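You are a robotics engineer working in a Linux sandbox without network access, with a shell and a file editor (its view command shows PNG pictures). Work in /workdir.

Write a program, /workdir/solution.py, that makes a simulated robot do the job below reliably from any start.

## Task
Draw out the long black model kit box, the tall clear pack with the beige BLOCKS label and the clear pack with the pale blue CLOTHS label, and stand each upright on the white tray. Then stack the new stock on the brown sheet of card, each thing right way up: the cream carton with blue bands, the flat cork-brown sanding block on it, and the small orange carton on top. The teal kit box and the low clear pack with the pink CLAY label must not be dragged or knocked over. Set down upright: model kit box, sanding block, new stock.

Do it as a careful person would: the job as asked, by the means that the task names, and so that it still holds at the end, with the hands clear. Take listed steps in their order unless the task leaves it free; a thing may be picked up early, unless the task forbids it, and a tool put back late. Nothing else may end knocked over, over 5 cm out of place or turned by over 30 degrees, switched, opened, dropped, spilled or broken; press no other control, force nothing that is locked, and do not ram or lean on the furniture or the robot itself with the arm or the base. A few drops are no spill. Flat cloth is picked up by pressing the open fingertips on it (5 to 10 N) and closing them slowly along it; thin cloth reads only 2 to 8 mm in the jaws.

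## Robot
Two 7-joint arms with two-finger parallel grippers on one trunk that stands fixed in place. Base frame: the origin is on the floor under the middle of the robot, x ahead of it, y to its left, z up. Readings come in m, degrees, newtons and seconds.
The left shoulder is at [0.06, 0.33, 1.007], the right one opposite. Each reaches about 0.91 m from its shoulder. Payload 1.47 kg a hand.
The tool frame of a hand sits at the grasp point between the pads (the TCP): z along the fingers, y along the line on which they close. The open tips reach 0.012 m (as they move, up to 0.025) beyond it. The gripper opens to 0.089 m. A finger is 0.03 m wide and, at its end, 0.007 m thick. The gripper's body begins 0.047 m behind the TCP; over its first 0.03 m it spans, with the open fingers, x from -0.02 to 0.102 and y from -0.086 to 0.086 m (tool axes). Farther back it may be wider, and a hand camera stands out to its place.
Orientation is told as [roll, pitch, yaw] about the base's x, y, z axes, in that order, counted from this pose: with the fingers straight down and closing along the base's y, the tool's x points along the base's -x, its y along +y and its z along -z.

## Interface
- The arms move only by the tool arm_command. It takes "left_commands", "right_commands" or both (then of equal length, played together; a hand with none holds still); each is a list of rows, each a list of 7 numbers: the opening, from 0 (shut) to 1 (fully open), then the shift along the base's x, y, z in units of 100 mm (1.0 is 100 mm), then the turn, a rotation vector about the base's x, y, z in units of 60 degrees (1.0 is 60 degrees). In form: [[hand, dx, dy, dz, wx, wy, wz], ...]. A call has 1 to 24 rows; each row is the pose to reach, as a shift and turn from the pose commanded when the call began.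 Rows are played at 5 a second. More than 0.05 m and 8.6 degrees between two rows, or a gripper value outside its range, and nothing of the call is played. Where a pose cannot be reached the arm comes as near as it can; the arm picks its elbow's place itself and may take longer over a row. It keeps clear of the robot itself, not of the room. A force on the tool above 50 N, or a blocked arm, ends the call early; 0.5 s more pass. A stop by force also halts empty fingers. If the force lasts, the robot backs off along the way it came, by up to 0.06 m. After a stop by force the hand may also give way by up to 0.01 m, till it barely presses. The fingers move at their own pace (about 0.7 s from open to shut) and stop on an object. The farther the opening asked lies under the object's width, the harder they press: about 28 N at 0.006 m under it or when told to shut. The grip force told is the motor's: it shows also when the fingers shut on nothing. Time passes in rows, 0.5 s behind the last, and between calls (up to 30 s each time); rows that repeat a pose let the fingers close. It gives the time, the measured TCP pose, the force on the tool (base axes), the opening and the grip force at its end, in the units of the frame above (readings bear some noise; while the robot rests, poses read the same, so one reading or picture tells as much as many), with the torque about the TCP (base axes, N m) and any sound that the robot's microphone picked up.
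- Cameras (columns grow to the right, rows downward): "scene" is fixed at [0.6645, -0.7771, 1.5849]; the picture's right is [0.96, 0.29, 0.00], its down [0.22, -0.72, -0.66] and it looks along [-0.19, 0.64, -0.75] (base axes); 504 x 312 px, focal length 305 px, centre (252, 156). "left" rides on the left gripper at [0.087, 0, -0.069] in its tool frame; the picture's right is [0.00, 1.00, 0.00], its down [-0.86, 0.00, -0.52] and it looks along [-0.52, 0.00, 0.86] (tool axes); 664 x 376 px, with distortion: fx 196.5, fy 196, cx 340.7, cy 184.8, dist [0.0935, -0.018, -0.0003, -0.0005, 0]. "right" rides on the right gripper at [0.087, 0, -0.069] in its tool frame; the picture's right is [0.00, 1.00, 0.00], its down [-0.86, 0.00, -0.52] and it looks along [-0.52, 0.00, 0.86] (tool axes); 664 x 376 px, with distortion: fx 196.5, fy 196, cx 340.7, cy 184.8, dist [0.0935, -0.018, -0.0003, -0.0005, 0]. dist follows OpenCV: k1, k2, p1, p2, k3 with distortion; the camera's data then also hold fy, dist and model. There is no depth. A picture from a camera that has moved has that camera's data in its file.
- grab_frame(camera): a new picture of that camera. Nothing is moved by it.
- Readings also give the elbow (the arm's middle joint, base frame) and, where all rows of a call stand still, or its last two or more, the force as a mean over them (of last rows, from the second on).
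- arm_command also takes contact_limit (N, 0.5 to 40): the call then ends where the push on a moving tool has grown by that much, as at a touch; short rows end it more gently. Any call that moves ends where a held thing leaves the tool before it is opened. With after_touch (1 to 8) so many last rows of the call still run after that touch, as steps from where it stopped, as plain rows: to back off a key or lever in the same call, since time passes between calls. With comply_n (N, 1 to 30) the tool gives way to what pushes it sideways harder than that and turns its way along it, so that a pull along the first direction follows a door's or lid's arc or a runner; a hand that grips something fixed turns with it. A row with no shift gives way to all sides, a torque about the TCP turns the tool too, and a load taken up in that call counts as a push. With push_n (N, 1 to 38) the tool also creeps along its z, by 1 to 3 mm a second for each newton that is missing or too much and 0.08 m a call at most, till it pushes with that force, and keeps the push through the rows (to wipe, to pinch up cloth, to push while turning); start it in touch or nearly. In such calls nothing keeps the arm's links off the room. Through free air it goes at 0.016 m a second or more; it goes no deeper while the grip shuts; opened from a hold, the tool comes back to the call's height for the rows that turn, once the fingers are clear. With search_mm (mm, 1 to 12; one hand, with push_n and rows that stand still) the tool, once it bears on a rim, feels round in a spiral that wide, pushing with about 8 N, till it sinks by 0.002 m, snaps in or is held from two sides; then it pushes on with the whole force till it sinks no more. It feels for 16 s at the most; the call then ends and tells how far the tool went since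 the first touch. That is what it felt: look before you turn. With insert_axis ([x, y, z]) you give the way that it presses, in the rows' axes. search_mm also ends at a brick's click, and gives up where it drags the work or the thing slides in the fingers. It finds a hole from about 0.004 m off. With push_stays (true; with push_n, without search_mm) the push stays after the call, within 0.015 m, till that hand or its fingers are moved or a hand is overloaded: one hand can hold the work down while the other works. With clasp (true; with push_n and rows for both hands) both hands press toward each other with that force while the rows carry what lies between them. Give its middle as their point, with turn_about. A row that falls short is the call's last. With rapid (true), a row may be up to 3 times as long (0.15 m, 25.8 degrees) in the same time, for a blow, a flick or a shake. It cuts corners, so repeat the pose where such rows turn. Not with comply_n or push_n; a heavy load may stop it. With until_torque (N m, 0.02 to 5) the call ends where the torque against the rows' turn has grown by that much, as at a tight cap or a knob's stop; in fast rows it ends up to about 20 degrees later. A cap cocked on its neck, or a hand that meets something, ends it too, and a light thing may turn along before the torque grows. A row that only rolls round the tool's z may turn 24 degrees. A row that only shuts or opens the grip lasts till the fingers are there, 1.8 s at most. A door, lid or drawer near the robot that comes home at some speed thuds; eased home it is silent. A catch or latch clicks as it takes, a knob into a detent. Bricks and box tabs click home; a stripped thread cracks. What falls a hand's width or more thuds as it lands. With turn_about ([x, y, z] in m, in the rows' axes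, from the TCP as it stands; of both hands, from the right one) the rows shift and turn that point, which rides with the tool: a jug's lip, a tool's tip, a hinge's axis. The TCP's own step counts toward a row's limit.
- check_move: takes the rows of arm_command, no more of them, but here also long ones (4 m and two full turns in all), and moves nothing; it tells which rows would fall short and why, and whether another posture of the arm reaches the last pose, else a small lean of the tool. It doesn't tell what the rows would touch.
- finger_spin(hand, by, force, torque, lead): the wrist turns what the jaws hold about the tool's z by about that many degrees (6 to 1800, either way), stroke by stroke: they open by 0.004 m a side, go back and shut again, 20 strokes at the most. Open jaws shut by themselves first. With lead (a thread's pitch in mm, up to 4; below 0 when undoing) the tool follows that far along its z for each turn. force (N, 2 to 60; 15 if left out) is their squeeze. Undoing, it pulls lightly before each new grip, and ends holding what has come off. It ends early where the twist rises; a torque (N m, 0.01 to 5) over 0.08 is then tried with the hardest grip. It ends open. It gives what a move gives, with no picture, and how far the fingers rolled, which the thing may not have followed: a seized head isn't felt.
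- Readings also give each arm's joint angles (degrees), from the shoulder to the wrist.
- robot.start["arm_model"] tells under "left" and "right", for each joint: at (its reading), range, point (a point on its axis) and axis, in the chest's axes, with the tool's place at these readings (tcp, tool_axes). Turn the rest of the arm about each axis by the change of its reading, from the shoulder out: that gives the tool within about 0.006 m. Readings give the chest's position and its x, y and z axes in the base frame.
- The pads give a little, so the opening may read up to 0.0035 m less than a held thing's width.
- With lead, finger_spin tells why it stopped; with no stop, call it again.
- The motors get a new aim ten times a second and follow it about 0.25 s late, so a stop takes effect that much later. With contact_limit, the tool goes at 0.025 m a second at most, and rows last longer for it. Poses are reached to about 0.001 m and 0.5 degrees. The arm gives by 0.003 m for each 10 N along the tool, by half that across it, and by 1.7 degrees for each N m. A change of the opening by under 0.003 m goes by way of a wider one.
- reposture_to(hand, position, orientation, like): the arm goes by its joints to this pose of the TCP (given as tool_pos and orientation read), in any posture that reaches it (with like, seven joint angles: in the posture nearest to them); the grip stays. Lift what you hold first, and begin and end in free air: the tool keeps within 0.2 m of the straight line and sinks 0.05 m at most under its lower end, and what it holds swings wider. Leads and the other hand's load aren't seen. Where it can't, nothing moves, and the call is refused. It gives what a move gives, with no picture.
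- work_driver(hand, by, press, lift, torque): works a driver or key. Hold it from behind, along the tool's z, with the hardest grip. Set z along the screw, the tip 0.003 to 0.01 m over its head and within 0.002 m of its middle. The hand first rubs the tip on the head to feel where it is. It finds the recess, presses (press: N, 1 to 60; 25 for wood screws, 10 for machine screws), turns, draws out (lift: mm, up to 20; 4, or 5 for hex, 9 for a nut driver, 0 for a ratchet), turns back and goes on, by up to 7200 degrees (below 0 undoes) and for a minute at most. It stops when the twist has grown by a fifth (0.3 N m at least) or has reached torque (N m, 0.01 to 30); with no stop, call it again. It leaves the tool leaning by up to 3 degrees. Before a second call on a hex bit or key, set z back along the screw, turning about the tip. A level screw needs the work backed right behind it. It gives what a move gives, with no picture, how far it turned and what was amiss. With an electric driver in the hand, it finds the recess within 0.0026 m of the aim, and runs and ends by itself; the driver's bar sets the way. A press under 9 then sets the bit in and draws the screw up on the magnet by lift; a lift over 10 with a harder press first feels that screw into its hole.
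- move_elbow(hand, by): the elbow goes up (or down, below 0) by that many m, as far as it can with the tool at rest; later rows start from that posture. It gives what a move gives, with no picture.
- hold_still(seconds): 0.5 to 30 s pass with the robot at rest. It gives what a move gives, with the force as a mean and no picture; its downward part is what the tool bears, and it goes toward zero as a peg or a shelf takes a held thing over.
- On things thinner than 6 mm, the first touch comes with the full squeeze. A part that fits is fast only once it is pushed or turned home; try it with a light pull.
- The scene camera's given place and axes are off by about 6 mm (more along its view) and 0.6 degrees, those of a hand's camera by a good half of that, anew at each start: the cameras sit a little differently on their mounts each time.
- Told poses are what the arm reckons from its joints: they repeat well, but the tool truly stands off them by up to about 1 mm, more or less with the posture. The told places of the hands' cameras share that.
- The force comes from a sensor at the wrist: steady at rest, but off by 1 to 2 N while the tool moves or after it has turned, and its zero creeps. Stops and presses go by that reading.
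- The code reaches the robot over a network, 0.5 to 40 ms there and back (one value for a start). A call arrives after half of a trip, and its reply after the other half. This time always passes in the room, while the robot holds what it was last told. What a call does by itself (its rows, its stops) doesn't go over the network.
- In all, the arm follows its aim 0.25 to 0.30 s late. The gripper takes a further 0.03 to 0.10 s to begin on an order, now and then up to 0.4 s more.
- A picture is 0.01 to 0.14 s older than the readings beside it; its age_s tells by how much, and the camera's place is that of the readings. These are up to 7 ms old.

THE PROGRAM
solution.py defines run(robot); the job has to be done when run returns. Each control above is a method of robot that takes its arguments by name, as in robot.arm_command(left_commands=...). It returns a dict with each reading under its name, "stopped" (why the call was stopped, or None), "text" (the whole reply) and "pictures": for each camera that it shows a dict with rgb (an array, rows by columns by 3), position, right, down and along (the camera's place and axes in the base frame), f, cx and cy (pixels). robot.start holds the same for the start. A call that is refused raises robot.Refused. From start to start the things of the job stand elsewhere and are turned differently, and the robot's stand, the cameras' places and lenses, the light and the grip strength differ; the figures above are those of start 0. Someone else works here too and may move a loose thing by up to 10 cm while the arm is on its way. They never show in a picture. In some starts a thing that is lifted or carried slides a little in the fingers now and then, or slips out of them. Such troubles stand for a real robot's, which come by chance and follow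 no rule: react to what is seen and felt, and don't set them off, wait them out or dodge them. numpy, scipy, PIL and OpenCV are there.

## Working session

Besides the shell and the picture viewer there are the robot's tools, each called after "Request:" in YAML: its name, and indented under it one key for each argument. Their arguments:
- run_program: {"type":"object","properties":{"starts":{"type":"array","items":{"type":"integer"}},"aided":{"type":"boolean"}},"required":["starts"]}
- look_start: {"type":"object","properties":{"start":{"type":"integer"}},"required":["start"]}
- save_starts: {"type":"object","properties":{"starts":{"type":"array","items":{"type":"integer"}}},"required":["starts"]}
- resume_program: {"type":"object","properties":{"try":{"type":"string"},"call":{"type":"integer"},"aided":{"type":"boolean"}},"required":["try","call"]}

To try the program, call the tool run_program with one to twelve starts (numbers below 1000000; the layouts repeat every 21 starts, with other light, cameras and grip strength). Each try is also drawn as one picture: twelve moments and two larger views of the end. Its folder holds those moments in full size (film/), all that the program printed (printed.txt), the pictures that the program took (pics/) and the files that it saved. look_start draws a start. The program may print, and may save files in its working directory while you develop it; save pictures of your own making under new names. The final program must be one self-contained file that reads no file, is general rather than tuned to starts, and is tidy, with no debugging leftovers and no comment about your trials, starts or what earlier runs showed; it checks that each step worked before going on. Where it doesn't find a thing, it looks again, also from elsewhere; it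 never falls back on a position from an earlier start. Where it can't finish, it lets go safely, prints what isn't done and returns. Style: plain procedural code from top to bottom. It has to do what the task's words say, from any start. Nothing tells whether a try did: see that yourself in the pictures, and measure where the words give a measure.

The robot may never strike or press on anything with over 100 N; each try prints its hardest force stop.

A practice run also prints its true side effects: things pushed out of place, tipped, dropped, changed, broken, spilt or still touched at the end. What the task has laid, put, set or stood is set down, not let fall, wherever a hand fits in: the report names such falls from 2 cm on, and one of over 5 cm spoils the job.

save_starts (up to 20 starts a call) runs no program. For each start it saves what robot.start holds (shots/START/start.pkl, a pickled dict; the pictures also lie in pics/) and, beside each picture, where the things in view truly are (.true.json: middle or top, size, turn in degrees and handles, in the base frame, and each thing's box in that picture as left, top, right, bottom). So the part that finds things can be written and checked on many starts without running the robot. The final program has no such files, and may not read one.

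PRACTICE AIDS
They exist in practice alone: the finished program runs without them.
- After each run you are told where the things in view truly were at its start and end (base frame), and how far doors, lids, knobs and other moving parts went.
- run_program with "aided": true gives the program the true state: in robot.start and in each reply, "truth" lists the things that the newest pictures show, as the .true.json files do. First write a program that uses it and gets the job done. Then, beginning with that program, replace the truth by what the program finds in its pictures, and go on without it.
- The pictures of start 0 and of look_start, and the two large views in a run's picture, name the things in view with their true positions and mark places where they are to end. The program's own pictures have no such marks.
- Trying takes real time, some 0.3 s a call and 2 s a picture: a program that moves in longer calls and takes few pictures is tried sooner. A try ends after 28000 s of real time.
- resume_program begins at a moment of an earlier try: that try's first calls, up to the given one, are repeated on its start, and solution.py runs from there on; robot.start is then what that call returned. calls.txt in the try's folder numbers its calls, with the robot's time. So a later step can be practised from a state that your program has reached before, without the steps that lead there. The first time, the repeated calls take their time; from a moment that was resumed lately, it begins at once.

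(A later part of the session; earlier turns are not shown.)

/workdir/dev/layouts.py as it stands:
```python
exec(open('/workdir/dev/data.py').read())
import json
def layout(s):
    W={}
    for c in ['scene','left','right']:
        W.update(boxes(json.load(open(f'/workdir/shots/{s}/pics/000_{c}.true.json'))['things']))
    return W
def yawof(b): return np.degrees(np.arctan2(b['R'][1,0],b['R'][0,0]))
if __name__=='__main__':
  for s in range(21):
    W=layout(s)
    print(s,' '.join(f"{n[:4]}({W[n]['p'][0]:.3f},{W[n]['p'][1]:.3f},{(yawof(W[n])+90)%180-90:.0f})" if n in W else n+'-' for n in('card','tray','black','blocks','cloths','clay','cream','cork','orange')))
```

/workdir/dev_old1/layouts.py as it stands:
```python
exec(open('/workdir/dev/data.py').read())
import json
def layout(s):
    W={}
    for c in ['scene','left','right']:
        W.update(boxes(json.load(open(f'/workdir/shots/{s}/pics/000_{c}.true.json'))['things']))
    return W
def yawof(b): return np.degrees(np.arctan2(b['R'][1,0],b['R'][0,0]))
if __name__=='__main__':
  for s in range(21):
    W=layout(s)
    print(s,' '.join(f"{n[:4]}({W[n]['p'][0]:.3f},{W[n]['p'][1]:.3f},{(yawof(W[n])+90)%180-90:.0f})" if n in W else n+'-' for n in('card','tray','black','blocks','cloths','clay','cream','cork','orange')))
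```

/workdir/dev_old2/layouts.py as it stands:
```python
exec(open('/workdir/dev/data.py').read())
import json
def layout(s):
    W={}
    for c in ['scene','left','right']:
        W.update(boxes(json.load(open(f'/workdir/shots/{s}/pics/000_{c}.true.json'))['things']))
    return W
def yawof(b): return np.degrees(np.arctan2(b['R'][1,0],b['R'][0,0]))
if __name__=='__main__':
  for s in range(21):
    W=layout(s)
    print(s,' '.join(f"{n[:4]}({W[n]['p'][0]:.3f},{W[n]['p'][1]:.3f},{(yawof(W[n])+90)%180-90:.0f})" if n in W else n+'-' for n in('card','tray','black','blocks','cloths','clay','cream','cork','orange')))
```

```bash
cd /workdir; sed -n 360,710p dev/p3_motion.py; cat dev/spy.py dev/drop.py
```

```text
        if abs(across[2]) > 0.5 or width > WIDEST or turned > TWIST or useless:
            continue
        gap = min(FULL_GAP, width + 0.02)
        ways = np.array([np.cross(across, UP), across, -UP])
        farthest = max(width_along(box, ways[0]) / 2 - 0.02, 0.002)
        steps = np.array(list(itertools.product(np.linspace(-farthest, farthest, 41),
                                                np.linspace(-1, 1, 3) * ((gap - width) / 2 - 0.0045),
                                                np.arange(0.018, DEEPEST, 0.002))))
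        places = box["p"] + UP * width_along(box, UP) / 2 + steps @ ways - tip_reach(width) * R[:, 2]
        parts = hand_parts(gap) + hand_parts(width)[:6]
        clear = np.min([room(parts, R, places, obstacles), room(parts[6:10], R, places, [box]),
                        room(parts, tip @ R, box["p"] + (places - box["p"]) @ tip.T, [ground_under(after)])], axis=0)
        score = np.interp(clear, (0, 0.005, 0.008), (0, 0.1, 0.106)) + np.abs(steps) @ (-0.5, -1.0, 1.0)
        score -= 0.001 * abs(abs(lean) - leans[0]) + 1e-5 * turned + 0.04 * (gap - width < 0.012)
        score[(clear < 0.003) | (stretch(hand, places + 0.07 * UP, R) > REACH)] = -np.inf
        if score.max() > best_score:
            pick, best_score = np.argmax(score), score.max()
            easy = clear[pick] > 0.005 and abs(steps[pick, 0]) < 0.022
            best = {"p": places[pick], "R": R, "gap": gap, "width": width, "easy": easy, "after": after}
    return best and seen_from(best, box["p"], box["R"])


def easily_gripped(hand, box):
    grip = choose_grip(hand, box)
    return grip is not None and grip["easy"]


def grip_pose(box, grip):
    return box["p"] + box["R"] @ grip["p"], box["R"] @ grip["R"]


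def choose_slide(hand, box):
    """A pose with the fingertips on top of the box, near its rear edge so that it does not tip, and a
    stroke toward the nearest place where it is easily gripped; None if there is no such place."""
    others, parts = solids(box["name"]), hand_parts(SLIDE_GAP)
    length = box["R"][:, np.argmax(box["size"] * (np.abs(box["R"][2]) < 0.5))]
    azimuth, across = np.degrees(np.arctan2(length[1], length[0])), np.cross(UP, length)
    nearest = min(box["p"][0], corners(world["card"])[:, 0].min() + 0.03)
    for distance, angle in itertools.product((0.025, 0.04, 0.06, 0.09), (90, 270, 45, 135, 225, 315, 0, 180)):
        way = turn("z", azimuth + angle)[:, 0]
        path = [dict(box, p=box["p"] + share * distance * way) for share in (0.3, 0.7, 1.0)]
        if (path[-1]["p"][0] < nearest or any(separation(a, b) < 0.003 for a in path for b in others)
                or not easily_gripped(hand, path[-1])):
            continue
        stroke = way * min(1.4 * distance, 0.04 if top(box) - bottom(box) > 0.05 else 0.06)
        touch = np.r_[box["p"][:2], top(box)] - across * round(way @ across) * (width_along(box, across) / 2 - 0.013)
        for lean, quarter in itertools.product((0, -8, 8, -16, 16, -24, 24, -32), (90, 270)):
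            R = facing(azimuth + quarter, lean)
            p = touch - R @ (-0.015 * np.sign(lean), 0, tip_reach(SLIDE_GAP))
            places = np.linspace(p, p + stroke, 4)
            if (abs(twist(hand, p, R)) < TWIST and stretch(hand, places + 0.03 * UP, R).max() < REACH
                    and room(parts, R, places, others).min() > 0.008):
                return p, R, stroke
    return None


def tool_pose_for(hand, box):
    """The pose of the tool that brings the held thing to where this box is."""
    R = box["R"] @ load[hand]["R"].T
    return box["p"] - R @ load[hand]["p"], R


def choose_place(hand, name):
    """Where to set the held thing down on its support, with room for the thing and the opening hand."""
    support, others = world[SUPPORT[name]], solids(SUPPORT[name])
    floor, shifts, yaws = top(support), np.zeros((1, 3)), (0, 180)
    if name in SPOT:
        floor, yaws = BENCH + SHEET, (0, 180) if name in KITS else (0, 90, 180, 270)
        shifts = level_grid((0, 0), (0.12, 0.06), 0, 0.002).reshape(-1, 3)
    middle = np.r_[support["p"][:2] + SPOT.get(name, 0), floor + SIZE[name][2] / 2]
    choices = []
    for yaw in yaws:
        box = make_box(name, middle, turn("z", yaw) @ support["R"])
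        p, R = tool_pose_for(hand, box)
        clear = room(hand_parts(load[hand]["gap"]) + [corners(load[hand])], R, p + shifts, others)
        if name in SPOT:
            outline = np.abs((corners(box) + shifts[:, None] - support["p"]) @ support["R"]) - support["size"] / 2
            clear = np.minimum(clear, -RIM - outline[..., :2].max((1, 2)))
        score = 10 * np.minimum(clear, 0.012) - np.linalg.norm(shifts, axis=1) - 0.02 * (yaw % 180 > 0)
        score -= 5 * np.maximum(stretch(hand, p + shifts + 0.13 * UP, R) - REACH, 0)
        score -= np.interp(abs(twist(hand, p, R)), (0, TWIST, TWIST + 10), (0, 0.001, 1))
        choices.append((score.max(), clear[np.argmax(score)], dict(box, p=middle + shifts[np.argmax(score)])))
    _, clear, box = max(choices, key=lambda choice: choice[0])
    if clear < 0:
        raise RuntimeError(f"there is no room to set {TITLE[name]} down")
    return box


def choose_rest(hand):
    """A free place near where the held thing lay; if it needs turning, one where that can be done."""
    box, card = load[hand]["after"], world["card"]["p"]
    box = dict(box, p=box["p"] + UP * (BENCH - bottom(box)))
    spots = level_grid(card + (0, 0.2, 0), (0.061, 0.3), box["p"][2], 0.02).reshape(-1, 3)
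    shifts = np.zeros((1, 3)) if box["name"] in KITS else spots - box["p"]
    choices = []
    for yaw in range(-180, 180, 20):
        turned = dict(box, R=turn("z", yaw) @ box["R"])
        p, R = tool_pose_for(hand, turned)
        clear = room(hand_parts(load[hand]["gap"]) + [corners(load[hand])], R, p + shifts, solids())
        for shift, gap, distance in zip(shifts, clear, stretch(hand, p + shifts + 0.07 * UP, R)):
            if gap > -0.002 and distance < REACH and abs(twist(hand, p + shift, R)) < TWIST:
                score = np.interp(gap, (0, 0.015, 0.04), (0, 1, 1.1)) - np.linalg.norm(shift) - 0.0003 * abs(yaw)
                choices.append((score, dict(turned, p=box["p"] + shift)))
    if not choices:
        raise RuntimeError(f"there is no room to set {TITLE[box['name']]} aside")
    places = [resting(place) for _, place in sorted(choices, key=lambda choice: -choice[0])[:300]]
    return next((place for place in places if upright(place) or choose_grip(hand, place, SLANTED)), places[0])


def carrying_height(hand, p, R):
    """The height of the tool at which the held thing, even if it slides down in the fingers, passes
    over all that may be in its way to this pose."""
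    here, axes = pose(hand)
    way = [carried(hand, *step) for step in between(hand, (np.r_[here[:2], p[2]], axes), (p, R), 0.02)]
    tops = [top(box) for box in solids()
            if box["name"] not in KITS or any(separation(passing, box) < 0.01 for passing in way[1:-1])]
    return max(max(tops) + DEEPEST + p[2] - min(map(bottom, way)), FREE_HEIGHT - 0.02)


# ---------------------------------------------------------------- handling

def slide_clear(robot, hand, name, p, R, stroke):
    """Slide the thing, with the fingertips pressed on its top, to where the hand fits round it."""
    opening[hand] = SLIDE_GAP
    travel(robot, hand, p + 0.03 * UP, R)
    confirm(name, look(robot, hand))
    if not feel_to(robot, hand, p - 0.008 * UP, R, 3) or pose(hand)[0][2] > p[2] + 0.008:
        raise RuntimeError(f"the fingertips did not come down on {TITLE[name]}")
    play(robot, hand, pose(hand)[0], R, 0.005, push_n=7)
    play(robot, hand, pose(hand)[0] + stroke, R, 0.005, push_n=7)
    world[name] = make_box(name, world[name]["p"] + 0.7 * stroke, world[name]["R"])
    review(robot, hand, world[name]["p"])


def grasp(robot, hand, name, grip):
    """Come down round the thing, looking at it from just above and again before the fingers close gently."""
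    p, R = grip_pose(world[name], grip)
    level = facing(outward(hand, p) + twist(hand, p, R))
    opening[hand] = grip["gap"]
    travel(robot, hand, np.r_[p[:2], top(world[name]) + 0.055], R)
    view = look(robot, hand)
    confirm(name, view)
    world[name] = fit(world[name], [view], solids(name), SIDEWAYS, level, FINE)
    p, R = grip_pose(world[name], grip)
    move(robot, hand, np.r_[p[:2], top(world[name]) + 0.035], R)
    if feel_to(robot, hand, p, R, 5) and pose(hand)[0][2] > p[2] + 0.003:
        raise RuntimeError(f"the fingers met something on their way round {TITLE[name]}")
    if name not in KITS:
        shifts = np.outer(np.linspace(-0.06, 0.06, 21), level[:, 0])
        seen = best_shifted(world[name], shifts, between_fingers(look(robot, hand)), solids(name), CLOSE, level)
        if seen["score"] < 0.3 or has_moved(seen):
            doubt(name, "is not between the fingers", 1 + (seen["score"] > DOUBTFUL))
    set_gap(robot, hand, grip["width"] - 0.0015)
    set_gap(robot, hand, 0.0 if name in KITS else grip["width"] - 0.005)
    if not holds(hand, grip["width"]):
        set_gap(robot, hand, grip["gap"])
        raise RuntimeError(f"the fingers did not close squarely on {TITLE[name]}")
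    box = make_box(name, world[name]["p"], world[name]["R"])
    load[hand] = dict(squared(seen_from(box, pose(hand)[0], R)), gap=grip["gap"], before=box, after=grip["after"])
    set_down.discard(name)
    doubts.clear()
    del world[name]


def squared(box):
    """The box, given in the tool frame, as the pads hold it: centred and flat between them."""
    across = max(np.r_[box["R"].T, -box["R"].T], key=lambda axis: axis[1])
    return dict(box, p=box["p"] * (1, 0, 1), R=spin(np.cross(across, (0, 1, 0))) @ box["R"])


def lower(robot, hand, p, R):
    """Lower the held thing till it is borne, which is expected with the tool at this pose. A touch
    that comes early counts only if it comes again."""
    name = load[hand]["name"]
    for _ in range(4):
        before = pose(hand)[0][2]
        if not feel_to(robot, hand, p - 0.014 * UP, R, 6 if name in KITS else 4):
            raise RuntimeError(f"nothing was felt under {TITLE[name]}")
        if pose(hand)[0][2] < p[2] + 0.004 or pose(hand)[0][2] > before - 0.002:
            return


def release(robot, hand, box):
    """Let go of the held thing, which then stands where this box is, and take the hand up from it."""
    set_gap(robot, hand, load.pop(hand)["gap"])
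    world[box["name"]] = dict(box)
    p, R = pose(hand)
    move(robot, hand, np.r_[p[:2], top(box) + 0.055], R, 0.015)


def draw_out(robot, hand, shift):
    """Pull the held thing out along its length, just off the ground, and let it stand there."""
    p, R = pose(hand)
    box = carried(hand, p + shift, R)
    move(robot, hand, p + 0.003 * UP, R)
    move(robot, hand, p + 0.003 * UP + shift, R, 0.008)
    lower(robot, hand, p + shift, R)
    level = turn("z", np.degrees(np.arctan2(box["R"][1, 0], box["R"][0, 0])))
    release(robot, hand, resting(make_box(box["name"], box["p"], level)))
    world[box["name"]] = sought_near(box["name"], [look(robot, hand)])


def draw_away(robot, hand):
    """Take the held thing just off the ground and a little away from what stands next to it."""
    p, R = pose(hand)
    shifts = level_grid((0, 0), (0.02, 0.02), 0.008, 0.002).reshape(-1, 3)
    parts = hand_parts(reading[hand + "_finger_gap"]) + [corners(load[hand])]
    score = 2 * np.minimum(room(parts, R, p + shifts, solids()), 0.02) - np.linalg.norm(shifts[:, :2], axis=1)
    move(robot, hand, p + shifts[np.argmax(score)], R, 0.008)


def put_down(robot, hand, place, support=None):
    """Carry the held thing to the place, and let go of it once it is felt and seen to stand there."""
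    p, R = tool_pose_for(hand, place)
    if place["name"] not in KITS:
        draw_away(robot, hand)
    height = carrying_height(hand, p, R)
    travel(robot, hand, np.r_[p[:2], height], R, height)
    if support:
        confirm(support, look(robot, hand))
    move(robot, hand, p + DEEPEST * UP, R)
    lower(robot, hand, p, R)
    early = pose(hand)[0][2] > p[2] + 0.012
    if support and (early or support not in FLAT):
        view = look(robot, hand)
        standing, hanging = (best_shifted(box, [0], between_fingers(view), [], CLOSE, np.eye(3))["score"]
                             for box in (place, carried(hand, *pose(hand))))
        if early and hanging > standing:
            doubt(support, "seems to have something lying on it")
        if support not in FLAT:
            seen = best_shifted(world[support], [0], view, solids(support) + [place], CLOSE, np.eye(3))
            if seen["score"] < DOUBTFUL:
                doubt(support, "is not seen under the hand")
    release(robot, hand, place)


def take(robot, hand, name):
    """Grip the thing for carrying or turning, or, if it is hemmed in, only bring it to where it can be gripped."""
    box = world[name]
    slanted = None if upright(box) else choose_grip(hand, box, SLANTED)
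    grip = slanted or choose_grip(hand, box)
    slide = None if name in KITS or slanted or (grip and grip["easy"]) else choose_slide(hand, box)
    if slide:
        slide_clear(robot, hand, name, *slide)
    elif grip:
        grasp(robot, hand, name, grip)
        off_middle = grip["p"][0]
        if abs(off_middle) > 0.06 and name in KITS:
            length = carried(hand, *pose(hand))["R"][:, 0] * (1, 1, 0)
            draw_out(robot, hand, length * (off_middle - 0.03 * np.sign(off_middle)))
    else:
        raise RuntimeError(f"the hand cannot get at {TITLE[name]}")


def deliver(robot, hand, name):
    put_down(robot, hand, choose_place(hand, name), SUPPORT[name])
    set_down.add(name)
    fallen.discard(name)
    confirm(name, look(robot, hand))


def set_aside(robot, hand):
    place = choose_rest(hand)
    put_down(robot, hand, place)
    review(robot, hand, place["p"])


# ---------------------------------------------------------------- the job

def in_place(name):
    if name not in set_down or name not in world or SUPPORT[name] not in world:
        return False
    box, support = world[name], world[SUPPORT[name]]
    if name in SPOT:
        borne = overhang(corners(box), support) < 0.003 and bottom(box) < BENCH + 0.015
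    else:
        borne = np.linalg.norm((box["p"] - support["p"])[:2]) < 0.015 and abs(bottom(box) - top(support)) < 0.008
    return borne and upright(box)


def hand_for(name):
    return "left" if name not in PACKS + KITS and world[name]["p"][1] > world["card"]["p"][1] - 0.1 else "right"


def advance(robot, hand, name):
    """Work toward having the thing in its place. What lies on it is set aside first, and if it has
    fallen over it is stood up again."""
    if not load:
        park(robot, other(hand))
        uppermost = name
        while bears(world[uppermost]):
            uppermost = bears(world[uppermost])[0]["name"]
        take(robot, hand, uppermost)
    if load and load[hand]["name"] == name and upright(load[hand]["before"]) and not missing():
        deliver(robot, hand, name)
    elif load:
        set_aside(robot, hand)


def work(robot):
    """Do the first step that is not done, again and again, till a last look finds all of them done."""
    tries = dict.fromkeys(SUPPORT, 0)
    hand, name, spot, inspected = "right", None, None, False
    for _ in range(len(SUPPORT) * PATIENCE):
        try:
            if not world:
                survey(robot)
            elif spot is not None:
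                review(robot, hand, spot)
            spot = None
            if missing() and not load:
                search_bench(robot)
                if missing():
                    print("Not found:", ", ".join(TITLE[name] for name in missing()))
                    return
            name = next((name for name in SUPPORT if not in_place(name)), None)
            if name is None and not inspected:
                hand = "right"
                park(robot, "left")
                review(robot, hand, (world["cream"]["p"] + world["black"]["p"]) / 2)
                inspected = True
            elif name is None or tries[name] == PATIENCE:
                return
            else:
                tries[name] += 1
                hand, inspected = hand if load else hand_for(name), False
                advance(robot, hand, name)
        except (RuntimeError, robot.Refused) as trouble:
            print("Looking again:", trouble)
            if spot is None:
                spot = world[name]["p"] if name in world else pose(hand)[0]


def run(robot):
    for record in (reading, world, pattern, load, set_down, fallen, doubts):
        record.clear()
    reading.update(robot.start)
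    for hand in SHOULDER:
        opening[hand], mount[hand] = FULL_GAP, np.zeros(6)
    work(robot)
    for step, hand in [(set_aside, hand) for hand in load] + [(park, hand) for hand in SHOULDER]:
        try:
            step(robot, hand)
        except (RuntimeError, robot.Refused) as trouble:
            print("While clearing the hands:", trouble)
    undone = [f"{TITLE[name]} on {TITLE[SUPPORT[name]]}" for name in SUPPORT if not in_place(name)]
    print("Not done: " + "; ".join(undone) if undone else "The job is done.")


# ================================================================ development harness
import builtins as _b, pickle as _pk, time as _tm, traceback as _tb
_log=open('log.txt','w'); _T={}; _H={}; _shots=[]; _ev=[]; _stack=[]
def _say(*a): _b.print(*a,file=_log,flush=True)
_seen=set()
def print(*a):
    _say('##',*a); t=' '.join(map(str,a)).replace('Looking again: ','')[:60]
    if t not in _seen: _b.print(t)
    _seen.add(t)
_N={'drying tray':'tray','sanding block pack':'blocks','cloth pack':'cloths','putty box':'cream','cardboard sheet':'card','sanding block':'cork','sanding sponge pack':'orange','clay pack':'clay'}
def _absorb(r):
    for t in r.get('truth') or []:
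        n=_N.get(t['name'])
        if t['name']=='model kit box': n='teal' if 'size' in t and abs(min(t['size'])-0.084)<0.003 and abs(t['size'][2]-.181)<.003 else 'black'
        if not n or 'centre' not in t: continue
        new=dict(p=np.array(t['centre']),yaw=t.get('yaw',0)+(90 if n in('black','teal','blocks','cloths','orange') else 0),tilt=t.get('tilt',0))
        if n in _T:
            d=np.linalg.norm(_T[n]['p']-new['p']); held=[h for h in load if load[h]['name']==n]
            if d>0.0015 or abs((_T[n]['yaw']-new['yaw']+180)%360-180)>1.5 or abs(_T[n]['tilt']-new['tilt'])>1.5:
                rel=''
                if held and held[0]+'_tool_pos' in r:
                    h=held[0]; R=turn('xyz',r[h+'_orientation'])@np.diag([-1,1,-1]); rel=('inhand',((new['p']-r[h+'_tool_pos'])@R*1000).round().tolist(),'est',(load[h]['p']*1000).round().tolist())
                _say('      T',n,t['centre'],new['yaw'],new['tilt'],*rel)
                if rel and abs(rel[1][2]-_H.get(n,rel[3][2]))>5 and rel[1][2]<110: _ev.append(f"slide:{n}:{rel[1][2]-_H.get(n,rel[3][2]):.0f}")
                if rel: _H[n]=rel[1][2]
                elif not held: _H.pop(n,0)
                if not held and d>0.006: _ev.append(f"{n}~{d*1000:.0f}mm@{'/'.join(_stack[1:3])}")
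        _T[n]=new
def _err(b):
    t=_T.get(b['name'])
    if t is None: return b['p'].round(3).tolist(),round(np.degrees(np.arctan2(b['R'][1,0],b['R'][0,0]))),b['R'][2].round().tolist()
    return ((b['p']-t['p'])*1000).round().astype(int).tolist(),round(float((np.degrees(np.arctan2(b['R'][1,0],b['R'][0,0]))-t['yaw']+90)%180-90),1)
class _Spy:
    def __init__(s,r): s.r=r; s.start=r.start; s.Refused=r.Refused; s.n=0; _absorb(r.start)
    def __getattr__(s,m):
        def f(**k):
            s.n+=1; r=getattr(s.r,m)(**k)
            if m=='grab_frame':
                c=k['camera']; _absorb(r)
                _shots.append(dict(tag='/'.join(_stack),n=s.n,cam=c,pic=r['pictures'][c],truth=r.get('truth'),T=dict(_T),world={n:dict(b) for n,b in world.items()},load=dict(load),mount=dict(mount),read={k:v for k,v in reading.items() if k not in('pictures','truth','text','arm_model')}))
                _say('   ',s.n,'shot',len(_shots)-1,c)
            elif m=='arm_command':
                h='left' if 'left_commands' in k else 'right'
                _say('   ',s.n,r['t'],h[0],r[h+'_tool_pos'],r[h+'_orientation'],'F',r[h+'_ft_force'],r[h+'_ft_torque'],'g',r[h+'_finger_gap'],r[h+'_finger_force'],(r['stopped'] or '')[:75],*[(a,v) for a,v in r.items() if not a.startswith(('left_','right_','chest','stop')) and 'joints allow' not in a and a not in('text','t','truth','pictures')])
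                if r.get('heard'): _ev.append(f"{r['heard']}@{s.n}")
                _absorb(r)
            else: _say('   ',s.n,m,str(r.get('text'))[:300])
            return r
        return f
def _wrap(name,after=None):
    g=globals().get(name)
    if g is None: return
    def f(*a,**k):
        lab=name+''.join(' '+x for x in a if isinstance(x,str) and x not in('left','right'))
        if not after: _say(' '*len(_stack)+lab)
        _stack.append(lab)
        try: r=g(*a,**k)
        finally: _stack.pop()
        if after: after(lab,r,a)
        return r
    globals()[name]=f
def _box(lab,r,a): _say('      V',lab,*(() if r is None else (r['name'],round(r.get('score',-1),2),*_err(r))))
def _all(lab,r,a): _say('      W',lab,*[(n,*_err(b)) for n,b in world.items()])
for _n in('advance','grasp','draw_out','put_down','lower','release','slide_clear','search_bench','review','set_aside'): _wrap(_n)
for _n in('sought_near','search','best_shifted'): _wrap(_n,_box)
for _n in('survey','review'): _wrap(_n,_all)
_wrap('choose_grip',lambda l,r,a:_say('      G',a[1]['name'],r and (r['p'].round(3).tolist(),r['R'][:,2].round(2).tolist(),r['gap'],r['width'])))
_wrap('choose_place',lambda l,r,a:_say('      P',r['p'].round(3).tolist(),r['R'][:,0].round(2).tolist(),'load',*[((b['p']*1000).round().tolist(),b['R'][:,2].round(3).tolist()) for b in load.values()]))
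_wrap('with_true_top',lambda l,r,a:(_say('      U',r['name'],r['R'][:,2].round(2).tolist(),'true tilt',_T.get(r['name'],{}).get('tilt')),_ev.append(f"{r['name']}^{np.degrees(np.arccos(np.clip(r['R'][2,2],-1,1))):.0f}/{_T.get(r['name'],{}).get('tilt')}")))
_wrap('choose_rest',lambda l,r,a:_say('      R',r['p'].round(3).tolist(),r['R'].T.round(2).tolist()))
_run=run
def run(robot):
    t=_tm.time(); s=_Spy(robot)
    try: _run(s)
    except Exception: _say(_tb.format_exc()); raise
    finally:
        _pk.dump(_shots,open('shots.pkl','wb')); _b.print('EV',*_ev,'| calls',s.n,'real',round(_tm.time()-t))

_dropped=set(); _rng=None
_old=_Spy.__getattr__
def _ga(s,m):
    f=_old(s,m)
    def g(**k):
        global _rng,_which
        if _rng is None:
            _rng=np.random.default_rng(int(s.start['pictures']['left']['rgb'].sum())); _which=(('blocks',),('cloths',),(),())[_rng.integers(4)]+('cream','cork','orange')
        if m=='arm_command':
            h='left' if 'left_commands' in k else 'right'; rows=k[h+'_commands']
            if h in load and load[h]['name'] in _which and load[h]['name'] not in _dropped and np.hypot(*rows[-1][1:3])>0.5:
                n=load[h]['name']; _dropped.add(n); at=int(_rng.uniform(0.15,0.9)*len(rows))
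                w=min(1,(reading[h+'_finger_gap']+0.008)/FULL_GAP)
                k[h+'_commands']=[r if i<at else [w]+r[1:] for i,r in enumerate(rows[:at+5])]
                r=f(**k); t=_T.get(n); _ev.append(f"DROP:{n}:{t['p'].tolist()}:tilt{t['tilt']}"); return r
        return f(**k)
    return g
_Spy.__getattr__=_ga
```

```bash
cd /workdir; ls runs | tail -30; ls dev; grep -n "set_aside\|##\| R \[" runs/013_start86/log.txt | head -40
```

```text
011_start63
011_start64
011_start65
011_start66
011_start67
011_start68
011_start70
011_start71
011_start72
011_start73
011_start74
011_start75
012_start76
012_start77
012_start78
012_start79
012_start80
012_start81
012_start82
012_start83
012_start84
012_start85
012_start86
012_start87
013_start77
013_start79
013_start81
013_start84
013_start86
013_start87
aided.py
base.py
build.sh
data.py
data2.py
drop.py
edit.py
layouts.py
list.py
mounts.pkl
mounts_true.pkl
p1_head.py
p2_vision.py
p3_motion.py
quiet.py
spy.py
t1.py
t77.py
tat.py
tcal.py
tcheck.py
tcol.py
tdet.py
tdown.py
tfaces.py
tfit.py
tflat.py
thand.py
tlat.py
tone.py
tplan.py
tprint.py
tscores.py
tsize.py
tslides.py
tsurvey.py
ttip.py
x_drag.py
111:## Looking again: the BLOCKS pack slipped out of the fingers
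145: set_aside
168:      R [0.558, -0.092, 0.832] [[-0.32, -0.95, 0.0], [0.0, 0.0, 1.0], [-0.95, 0.32, 0.0]]
220: set_aside
244:      R [0.558, -0.072, 0.832] [[-0.98, -0.19, 0.0], [0.0, 0.0, 1.0], [-0.19, 0.98, 0.0]]
294: set_aside
318:      R [0.558, -0.072, 0.832] [[-0.98, -0.19, 0.0], [0.0, 0.0, 1.0], [-0.19, 0.98, 0.0]]
368: set_aside
392:      R [0.559, -0.072, 0.832] [[-0.98, -0.19, 0.0], [0.0, 0.0, 1.0], [-0.19, 0.98, 0.0]]
442: set_aside
466:      R [0.558, -0.072, 0.832] [[-0.98, -0.19, 0.0], [0.0, 0.0, 1.0], [-0.19, 0.98, 0.0]]
516: set_aside
535:      R [0.559, -0.092, 0.832] [[0.34, 0.94, 0.0], [0.0, 0.0, 1.0], [0.94, -0.34, 0.0]]
547:## Looking again: stopped in row 5 (right hand): the arm was blocked; the commanded pose is now the measured one
566: set_aside
583:      R [0.558, -0.091, 0.832] [[0.34, 0.94, 0.0], [0.0, 0.0, 1.0], [0.94, -0.34, 0.0]]
591:## Looking again: stopped in row 6 (right hand): the arm was blocked (forearm on something outside); the commanded pose is now the measured one
610: set_aside
627:      R [0.558, -0.091, 0.832] [[0.34, 0.94, 0.0], [0.0, 0.0, 1.0], [0.94, -0.34, 0.0]]
635:## Looking again: stopped in row 6 (right hand): the arm was blocked (forearm on something outside); the commanded pose is now the measured one
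654: set_aside
671:      R [0.558, -0.091, 0.832] [[0.34, 0.94, 0.0], [0.0, 0.0, 1.0], [0.94, -0.34, 0.0]]
679:## Looking again: stopped in row 7 (right hand): the arm was blocked (forearm on something outside); the commanded pose is now the measured one
698: set_aside
715:      R [0.558, -0.091, 0.832] [[0.34, 0.94, 0.0], [0.0, 0.0, 1.0], [0.94, -0.34, 0.0]]
724:## Looking again: stopped in row 6 (right hand): the arm was blocked; the commanded pose is now the measured one
743: set_aside
760:      R [0.558, -0.091, 0.832] [[0.34, 0.94, 0.0], [0.0, 0.0, 1.0], [0.94, -0.34, 0.0]]
768:## Looking again: stopped in row 6 (right hand): the arm was blocked (forearm on something outside); the commanded pose is now the measured one
786:set_aside
804:      R [0.558, -0.091, 0.832] [[0.34, 0.94, 0.0], [0.0, 0.0, 1.0], [0.94, -0.34, 0.0]]
814:## While clearing the hands: stopped in row 6 (right hand): the arm was blocked (forearm on something outside); the commanded pose is now the measured one
819:## Not done: the BLOCKS pack on the tray; the CLOTHS pack on the tray; the cream carton on the card; the sanding block on the cream carton; the orange carton on the sanding block
```

```bash
cd /workdir; sed -n 108,222p runs/013_start86/log.txt | grep -v "^      G" | cut -c1-210
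```

```text
      T blocks [0.455, -0.084, 0.992] 0.0 0 inhand [1.0, -0.0, 55.0] est [0.0, 0.0, 55.0]
    60 127.7 r [0.5781, -0.293, 1.0475] [-0.1, 0.0, -179.7] F [-0.3, -0.2, -0.1] [0.01, -0.05, 0.0] g 0.0636 0.1 
      T blocks [0.581, -0.324, 0.831] 214.0 90 inhand [3.0, 31.0, 216.0] est [0.0, 0.0, 55.0]
## Looking again: the BLOCKS pack slipped out of the fingers
 review
    61 128.6 r [0.5778, -0.2934, 1.0595] [-0.1, 0.0, -179.8] F [-0.1, 0.2, 0.0] [-0.02, -0.03, 0.01] g 0.0495 0.0 
    62 130.3 r [0.4873, -0.1486, 1.0701] [-0.1, 18.1, 164.0] F [0.8, 0.5, -0.7] [-0.07, 0.07, -0.02] g 0.0495 0.1 
    63 shot 15 right
    64 131.9 r [0.5286, -0.2972, 1.0697] [0.2, 17.9, -176.0] F [0.9, 0.1, -0.6] [-0.03, 0.08, 0.0] g 0.0495 0.0 
    65 shot 16 right
    66 133.7 r [0.5087, -0.4481, 1.0705] [-0.3, 18.0, -156.2] F [1.0, 0.2, -0.5] [-0.01, 0.13, 0.02] g 0.0495 0.1 
    67 shot 17 right
      V sought_near black black 0.8 [-1, -2, 0] 0.0
      V sought_near cloths cloths 0.81 [0, -2, 0] 0.4
      V sought_near clay clay 0.62 [-1, -5, -3] -0.1
      V sought_near tray tray 0.84 [-1, -2, 1] 0.0
      V sought_near card card 0.94 [0, -3, 0] -0.5
      V search blocks blocks 0.73 [-1, -4, 1] -62.7
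      U blocks [-0.48, -0.88, 0.0] true tilt 90
      W review ('teal', [0, -3, 1], 0.3) ('cloths', [0, -2, 0], 0.4) ('clay', [-1, -5, -3], -0.1) ('cream', [1, -2, 0], -0.5) ('cork', [1, -1, 0], -0.2) ('orange', [1, -2, 1], 0.0) ('tray', [-1, -2, 1], 0.0) ('
advance blocks
 grasp blocks
    68 143.7 r [0.5841, -0.3192, 1.0594] [-0.2, -0.1, -118.6] F [0.8, 0.3, 0.8] [-0.05, 0.11, 0.01] g 0.0885 0.2 
    69 145.2 r [0.5845, -0.321, 0.9143] [0.2, 0.1, -118.7] F [0.4, -0.1, 0.5] [0.01, 0.07, 0.02] g 0.0885 0.1 
    70 shot 18 right
      V sought_near blocks blocks 0.69 [0, -5, 1] -63.2
      V sought_near clay clay 0.62 [-3, -4, -3] -0.2
      V sought_near black black 0.62 [-3, 0, 0] -2.3
    71 147.4 r [0.5844, -0.3209, 0.894] [0.2, 0.2, -118.7] F [0.3, 0.2, 0.2] [-0.06, 0.05, 0.0] g 0.0885 0.1 
    72 151.7 r [0.5849, -0.3202, 0.8261] [0.0, -0.2, -118.6] F [0.3, -0.2, 0.1] [0.04, 0.04, 0.0] g 0.0885 0.1 
    73 shot 19 right
      V best_shifted blocks 0.89 [-2, -4, 0] -62.5
    74 152.9 r [0.5849, -0.3199, 0.8261] [0.0, -0.2, -118.6] F [0.1, 0.4, 0.2] [0.02, 0.02, 0.0] g 0.08 2.8 
      T blocks [0.583, -0.324, 0.831] 205.0 90
    75 153.6 r [0.5849, -0.3199, 0.8262] [0.0, -0.2, -118.6] F [-0.1, 0.0, 0.3] [0.03, -0.01, 0.0] g 0.08 13.1 
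 set_aside
      R [0.558, -0.092, 0.832] [[-0.32, -0.95, 0.0], [0.0, 0.0, 1.0], [-0.95, 0.32, 0.0]]
  put_down
    76 157.7 r [0.5847, -0.3016, 0.8342] [0.0, -0.1, -118.6] F [0.2, -0.2, -1.6] [0.02, 0.03, 0.0] g 0.08 13.4 
      T black [0.509, -0.421, 0.892] 1.0 0
      T tray [0.509, -0.353, 0.806] 1.0 0
      T blocks [0.583, -0.306, 0.839] 179.0 90 inhand [-5.0, 1.0, -5.0] est [-9.0, 0.0, -5.0]
    77 160.2 r [0.5849, -0.3019, 1.0403] [0.0, -0.2, -118.6] F [0.2, -0.1, -1.4] [0.03, 0.03, 0.0] g 0.08 13.5 
      T blocks [0.582, -0.306, 1.045] 208.0 90 inhand [-5.0, -1.0, -5.0] est [-9.0, 0.0, -5.0]
    78 163.2 r [0.5672, -0.0943, 1.0393] [-0.2, -0.2, 161.3] F [-0.4, 0.0, -1.9] [-0.01, -0.07, 0.0] g 0.08 13.2 
      T blocks [0.562, -0.092, 1.045] 169.0 90 inhand [-6.0, -1.0, -6.0] est [-9.0, 0.0, -5.0]
    79 165.3 r [0.5662, -0.0951, 0.8792] [0.1, 0.1, 161.3] F [-0.1, -0.2, -1.6] [0.03, -0.04, 0.01] g 0.08 13.2 
      T blocks [0.562, -0.093, 0.884] 86.0 90 inhand [-5.0, -1.0, -5.0] est [-9.0, 0.0, -5.0]
   lower
    80 169.0 r [0.5682, -0.0946, 0.8261] [0.1, 0.1, 161.4] F [-0.1, -0.1, -0.2] [0.06, -0.09, -0.01] g 0.08 13.5 stopped in row 16 (right hand): the force on the tool changed by as much as
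      T blocks [0.564, -0.093, 0.832] -85.0 90 inhand [-4.0, -0.0, -6.0] est [-9.0, 0.0, -5.0]
   release
    81 169.9 r [0.5682, -0.0946, 0.8261] [0.1, 0.1, 161.4] F [-0.2, -0.2, 0.1] [0.02, -0.01, -0.01] g 0.0889 0.1 
      T blocks [0.564, -0.093, 0.831] -68.0 90
    82 171.8 r [0.5678, -0.0947, 0.9144] [0.0, 0.1, 161.3] F [-0.2, -0.2, -0.2] [0.03, -0.02, -0.01] g 0.0889 0.1 
   review
    83 173.3 r [0.5675, -0.0943, 1.06] [0.1, 0.1, 161.3] F [-0.1, 0.4, -0.1] [-0.05, 0.0, 0.0] g 0.0889 0.0 
    84 175.2 r [0.422, 0.0101, 1.0698] [-0.4, 18.0, -175.3] F [0.2, -0.1, -0.6] [-0.01, 0.0, -0.01] g 0.0889 0.0 
    85 shot 20 right
    86 177.0 r [0.5139, -0.1133, 1.0702] [0.1, 17.8, -155.2] F [0.3, -0.1, -0.3] [0.01, 0.02, 0.0] g 0.0889 0.0 
    87 shot 21 right
    88 178.6 r [0.5488, -0.2618, 1.0695] [0.2, 18.3, -134.5] F [0.5, -0.1, 0.0] [0.0, 0.08, 0.01] g 0.0889 0.1 
    89 shot 22 right
      V sought_near teal teal 0.88 [0, -3, 1] -0.4
      V sought_near cloths cloths 0.71 [-1, -2, 0] 0.4
      V sought_near blocks blocks 0.94 [-2, -2, 1] -40.8
      V sought_near clay clay 0.66 [-2, -4, -3] -0.2
      V sought_near card card 0.91 [-1, -2, 0] -0.3
      U blocks [-0.95, 0.32, 0.0] true tilt 90
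      W review ('teal', [0, -3, 1], 0.3) ('cloths', [-1, -2, 0], 0.4) ('clay', [-2, -4, -3], -0.2) ('cream', [1, -2, 0], -0.5) ('cork', [1, -1, 0], -0.2) ('orange', [1, -2, 1], 0.0) ('tray', [0, -10, 1], -1.0) 
advance blocks
 grasp blocks
    90 183.0 r [0.563, -0.0946, 1.0599] [0.1, -0.2, 161.1] F [-0.2, 0.0, 0.5] [0.0, -0.02, -0.01] g 0.0889 0.1 
    91 184.6 r [0.562, -0.0954, 0.9145] [0.0, 0.2, 161.2] F [-0.2, 0.0, 0.1] [0.01, -0.03, -0.01] g 0.0889 0.0 
    92 shot 23 right
      V sought_near blocks blocks 0.91 [-2, -2, 1] -41.1
      V sought_near teal teal 0.85 [-2, -3, 1] -0.9
      V sought_near cloths cloths 0.63 [-1, -2, 0] -0.2
    93 185.7 r [0.5619, -0.0951, 0.8939] [-0.2, -0.2, 161.2] F [-0.4, -0.1, 0.1] [0.01, -0.04, 0.01] g 0.0889 0.0 
    94 189.8 r [0.5628, -0.0949, 0.8256] [0.0, 0.2, 161.2] F [0.3, 0.0, -0.1] [0.0, 0.05, -0.01] g 0.0889 0.1 
    95 shot 24 right
      V best_shifted blocks 0.93 [-3, -1, 0] -40.8
    96 191.6 r [0.5629, -0.0948, 0.826] [0.0, 0.2, 161.2] F [0.1, 0.0, 0.5] [-0.09, 0.13, 0.0] g 0.08 5.5 
      T blocks [0.563, -0.095, 0.832] 154.0 90
    97 192.3 r [0.5629, -0.0948, 0.8261] [0.0, 0.3, 161.2] F [0.4, 0.2, 0.4] [-0.05, 0.13, -0.01] g 0.08 16.2 
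      T blocks [0.563, -0.095, 0.832] 101.0 90
 set_aside
```

```bash
cd /workdir; sed -n 145,170p runs/013_start86/log.txt | cut -c1-160; sed -n 200,210p runs/013_start86/log.txt | cut -c1-160;  sed -n 495,550p runs/013_start86/log.txt | cut -c1-200; cat dev/ttip.py
```

```text
 set_aside
      G blocks None
      G blocks None
      G blocks None
      G blocks None
      G blocks None
      G blocks None
      G blocks None
      G blocks None
      G blocks None
      G blocks None
      G blocks None
      G blocks None
      G blocks None
      G blocks None
      G blocks None
      G blocks None
      G blocks None
      G blocks None
      G blocks None
      G blocks None
      G blocks None
      G blocks None
      R [0.558, -0.092, 0.832] [[-0.32, -0.95, 0.0], [0.0, 0.0, 1.0], [-0.95, 0.32, 0.0]]
  put_down
    76 157.7 r [0.5847, -0.3016, 0.8342] [0.0, -0.1, -118.6] F [0.2, -0.2, -1.6] [0.02, 0.03, 0.0] g 0.08 13.4 
      U blocks [-0.95, 0.32, 0.0] true tilt 90
      W review ('teal', [0, -3, 1], 0.3) ('cloths', [-1, -2, 0], 0.4) ('clay', [-2, -4, -3], -0.2) ('cream', [1, -2, 0], -0.5) ('cork', [1, -1, 0], -0.2) ('oran
advance blocks
      G blocks None
      G blocks ([0.0, -0.005, 0.0], [0.0, -1.0, 0.0], 0.089, np.float64(0.08))
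 grasp blocks
    90 183.0 r [0.563, -0.0946, 1.0599] [0.1, -0.2, 161.1] F [-0.2, 0.0, 0.5] [0.0, -0.02, -0.01] g 0.0889 0.1 
    91 184.6 r [0.562, -0.0954, 0.9145] [0.0, 0.2, 161.2] F [-0.2, 0.0, 0.1] [0.01, -0.03, -0.01] g 0.0889 0.0 
    92 shot 23 right
      V sought_near blocks blocks 0.91 [-2, -2, 1] -41.1
      V sought_near teal teal 0.85 [-2, -3, 1] -0.9
      V sought_near card card 0.94 [0, -2, 0] -0.3
      U blocks [-0.18, 0.98, 0.0] true tilt 90
      W review ('teal', [0, -3, 1], 0.3) ('cloths', [-1, -2, 0], 0.2) ('clay', [-1, -4, -3], -0.4) ('cream', [1, -2, 0], -0.5) ('cork', [1, -1, 0], -0.2) ('orange', [1, -2, 1], 0.0) ('tray', [0, -10, 
advance blocks
      G blocks None
      G blocks ([0.0, -0.005, 0.0], [0.0, -1.0, 0.0], 0.089, np.float64(0.08))
 grasp blocks
    178 356.0 r [0.5574, -0.0694, 1.0605] [0.0, -0.2, 100.2] F [-0.3, 0.2, -0.3] [-0.01, -0.03, 0.01] g 0.0889 0.1 
    179 357.5 r [0.5575, -0.0719, 0.9131] [0.1, -0.2, 100.3] F [-0.2, 0.1, -0.2] [0.0, -0.04, 0.0] g 0.0889 0.0 
    180 shot 43 right
      V sought_near blocks blocks 0.79 [-2, -2, 1] 48.2
      V sought_near teal teal 0.52 [1, -4, 1] -0.4
      V sought_near cloths cloths 0.77 [-1, -2, 0] -1.5
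    181 360.1 r [0.557, -0.0708, 0.8939] [-0.2, 0.3, 100.2] F [-0.1, 0.1, -0.3] [0.0, -0.01, 0.01] g 0.0889 0.0 
    182 364.2 r [0.5576, -0.071, 0.826] [0.2, -0.1, 100.2] F [0.0, -0.1, 0.3] [0.01, -0.01, 0.0] g 0.0889 0.1 
    183 shot 44 right
      V best_shifted blocks 0.87 [-2, 0, 0] 48.3
    184 366.0 r [0.5577, -0.071, 0.8262] [0.2, -0.1, 100.2] F [-0.3, -0.2, 0.7] [0.03, 0.06, 0.01] g 0.08 5.3 
      T blocks [0.558, -0.069, 0.831] 76.0 90
    185 366.9 r [0.5577, -0.0711, 0.8263] [0.2, -0.1, 100.2] F [-0.1, 0.3, 0.3] [0.05, -0.09, -0.02] g 0.08 15.7 
      T blocks [0.558, -0.07, 0.832] -31.0 90
 set_aside
      G blocks None
      G blocks None
      G blocks None
      G blocks None
      G blocks None
      G blocks None
      G blocks None
      G blocks None
      G blocks None
      G blocks None
      G blocks None
      G blocks None
      G blocks None
      G blocks None
      G blocks None
      G blocks None
      G blocks None
      G blocks ([-0.0, 0.004, 0.021], [0.0, -0.82, -0.57], 0.089, np.float64(0.08))
      R [0.559, -0.092, 0.832] [[0.34, 0.94, 0.0], [0.0, 0.0, 1.0], [0.94, -0.34, 0.0]]
  put_down
    186 371.4 r [0.5618, -0.069, 0.8347] [0.2, -0.1, 100.2] F [0.0, 0.0, -1.2] [0.0, 0.01, -0.01] g 0.08 15.5 
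      T blocks [0.562, -0.067, 0.84] 33.0 90 inhand [-2.0, -1.0, -5.0] est [-0.0, 0.0, -5.0]
    187 374.0 r [0.5613, -0.0695, 1.04] [0.2, -0.1, 100.2] F [0.0, 0.1, -1.3] [-0.02, -0.01, -0.01] g 0.08 16.2 
      T blocks [0.561, -0.068, 1.046] -73.0 90 inhand [-2.0, 0.0, -6.0] est [-0.0, 0.0, -5.0]
    188 379.3 r [0.5592, -0.0838, 1.04] [0.2, 0.0, -92.8] F [0.3, 0.5, -1.1] [-0.08, 0.05, 0.0] g 0.08 15.8 
      T blocks [0.559, -0.086, 1.045] 164.0 90 inhand [-2.0, -0.0, -5.0] est [-0.0, 0.0, -5.0]
    189 382.0 r [0.5587, -0.0931, 1.0394] [0.0, 0.2, -19.7] F [1.1, 0.4, 0.8] [-0.06, 0.16, -0.01] g 0.08 16.0 
      T blocks [0.56, -0.093, 1.044] -86.0 90 inhand [-1.0, 1.0, -5.0] est [-0.0, 0.0, -5.0]
    190 383.5 r [0.5575, -0.0909, 0.9587] [-0.3, -0.4, -19.6] F [1.2, 0.6, 1.0] [-0.1, 0.19, 0.0] g 0.08 16.2 stopped in row 5 (right hand): the arm was blocked; the commanded pose is n ('the right fo
      T blocks [0.559, -0.091, 0.964] 8.0 90 inhand [-1.0, 0.0, -5.0] est [-0.0, 0.0, -5.0]
## Looking again: stopped in row 5 (right hand): the arm was blocked; the commanded pose is now the measured one
 review
    191 385.2 r [0.5581, -0.092, 1.0823] [-0.3, -0.3, -19.7] F [1.2, 0.2, 0.9] [-0.03, 0.17, -0.01] g 0.08 15.8  ('the right forearm leant on something, up to 9 N', '')
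      T blocks [0.559, -0.092, 1.087] -8.0 90 inhand [-1.0, 0.0, -5.0] est [-0.0, 0.0, -5.0]
__name__='x'
exec(open('/workdir/dev/layouts.py').read()); exec(open('/workdir/dev/p3_motion.py').read())
rng=np.random.default_rng(int(sys.argv[1]))
def step(n,out):
    h=hand_for(n); box=world[n]
    sl=None if upright(box) else choose_grip(h,box,SLANTED); g=sl or choose_grip(h,box)
    s=None if n in KITS or sl or (g and g['easy']) else choose_slide(h,box)
    if s: out.append('slide'); world[n]=dict(box,p=box['p']+s[2]*.8); return
    if not g: raise RuntimeError('cannot get')
    if abs(g['p'][0])>.06 and n in KITS: world[n]=dict(box,p=box['p']+box['R'][:,0]*(g['p'][0]-.03*np.sign(g['p'][0]))); return
    p,R=grip_pose(box,g); load[h]=dict(squared(seen_from(world.pop(n),p,R)),gap=g['gap'],before=box,after=g['after'])
    try: b=choose_place(h,n) if upright(box) else choose_rest(h)
    finally: L=load.pop(h)
    world[n]=b
    out.append(f"{'tip' if sl else 'mv'}{np.degrees(np.arcsin(R[2,0])):.0f}>({b['p'][0]-world['card']['p'][0]:.2f},{b['p'][1]-world['card']['p'][1]:.2f})"); return upright(box)
for s in range(21):
    world.clear(); world.update(layout(s)); t0=time.time(); world['clay']=make_box('clay',world['clay']['p'],np.eye(3))
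    n=list(SUPPORT)[rng.integers(1,6)]
    for m in SUPPORT:
        if m==n: break
        while not step(m,[]): pass
    while 1:
        k=rng.choice([0,0,0,1,2]); b=make_box(n,world['card']['p']+[rng.uniform(-.1,.1),rng.uniform(-.3,.05) if n in PACKS else rng.uniform(-.1,.25),0],turn('z',rng.uniform(0,360))@[turn('x',90),turn('y',90),turn('x',180)][k]); b=resting(b)
        if all(separation(b,o)>0 for o in solids(n)): break
    world[n]=b; out=[]
    try:
        for i in range(8):
            if step(n,out): break
        else: out.append('LOOP')
    except RuntimeError as e: out.append('FAIL '+str(e))
    print(s,n,'side end down'.split()[k],(b['p']-world['card']['p'])[:2],*out,round(time.time()-t0))
```

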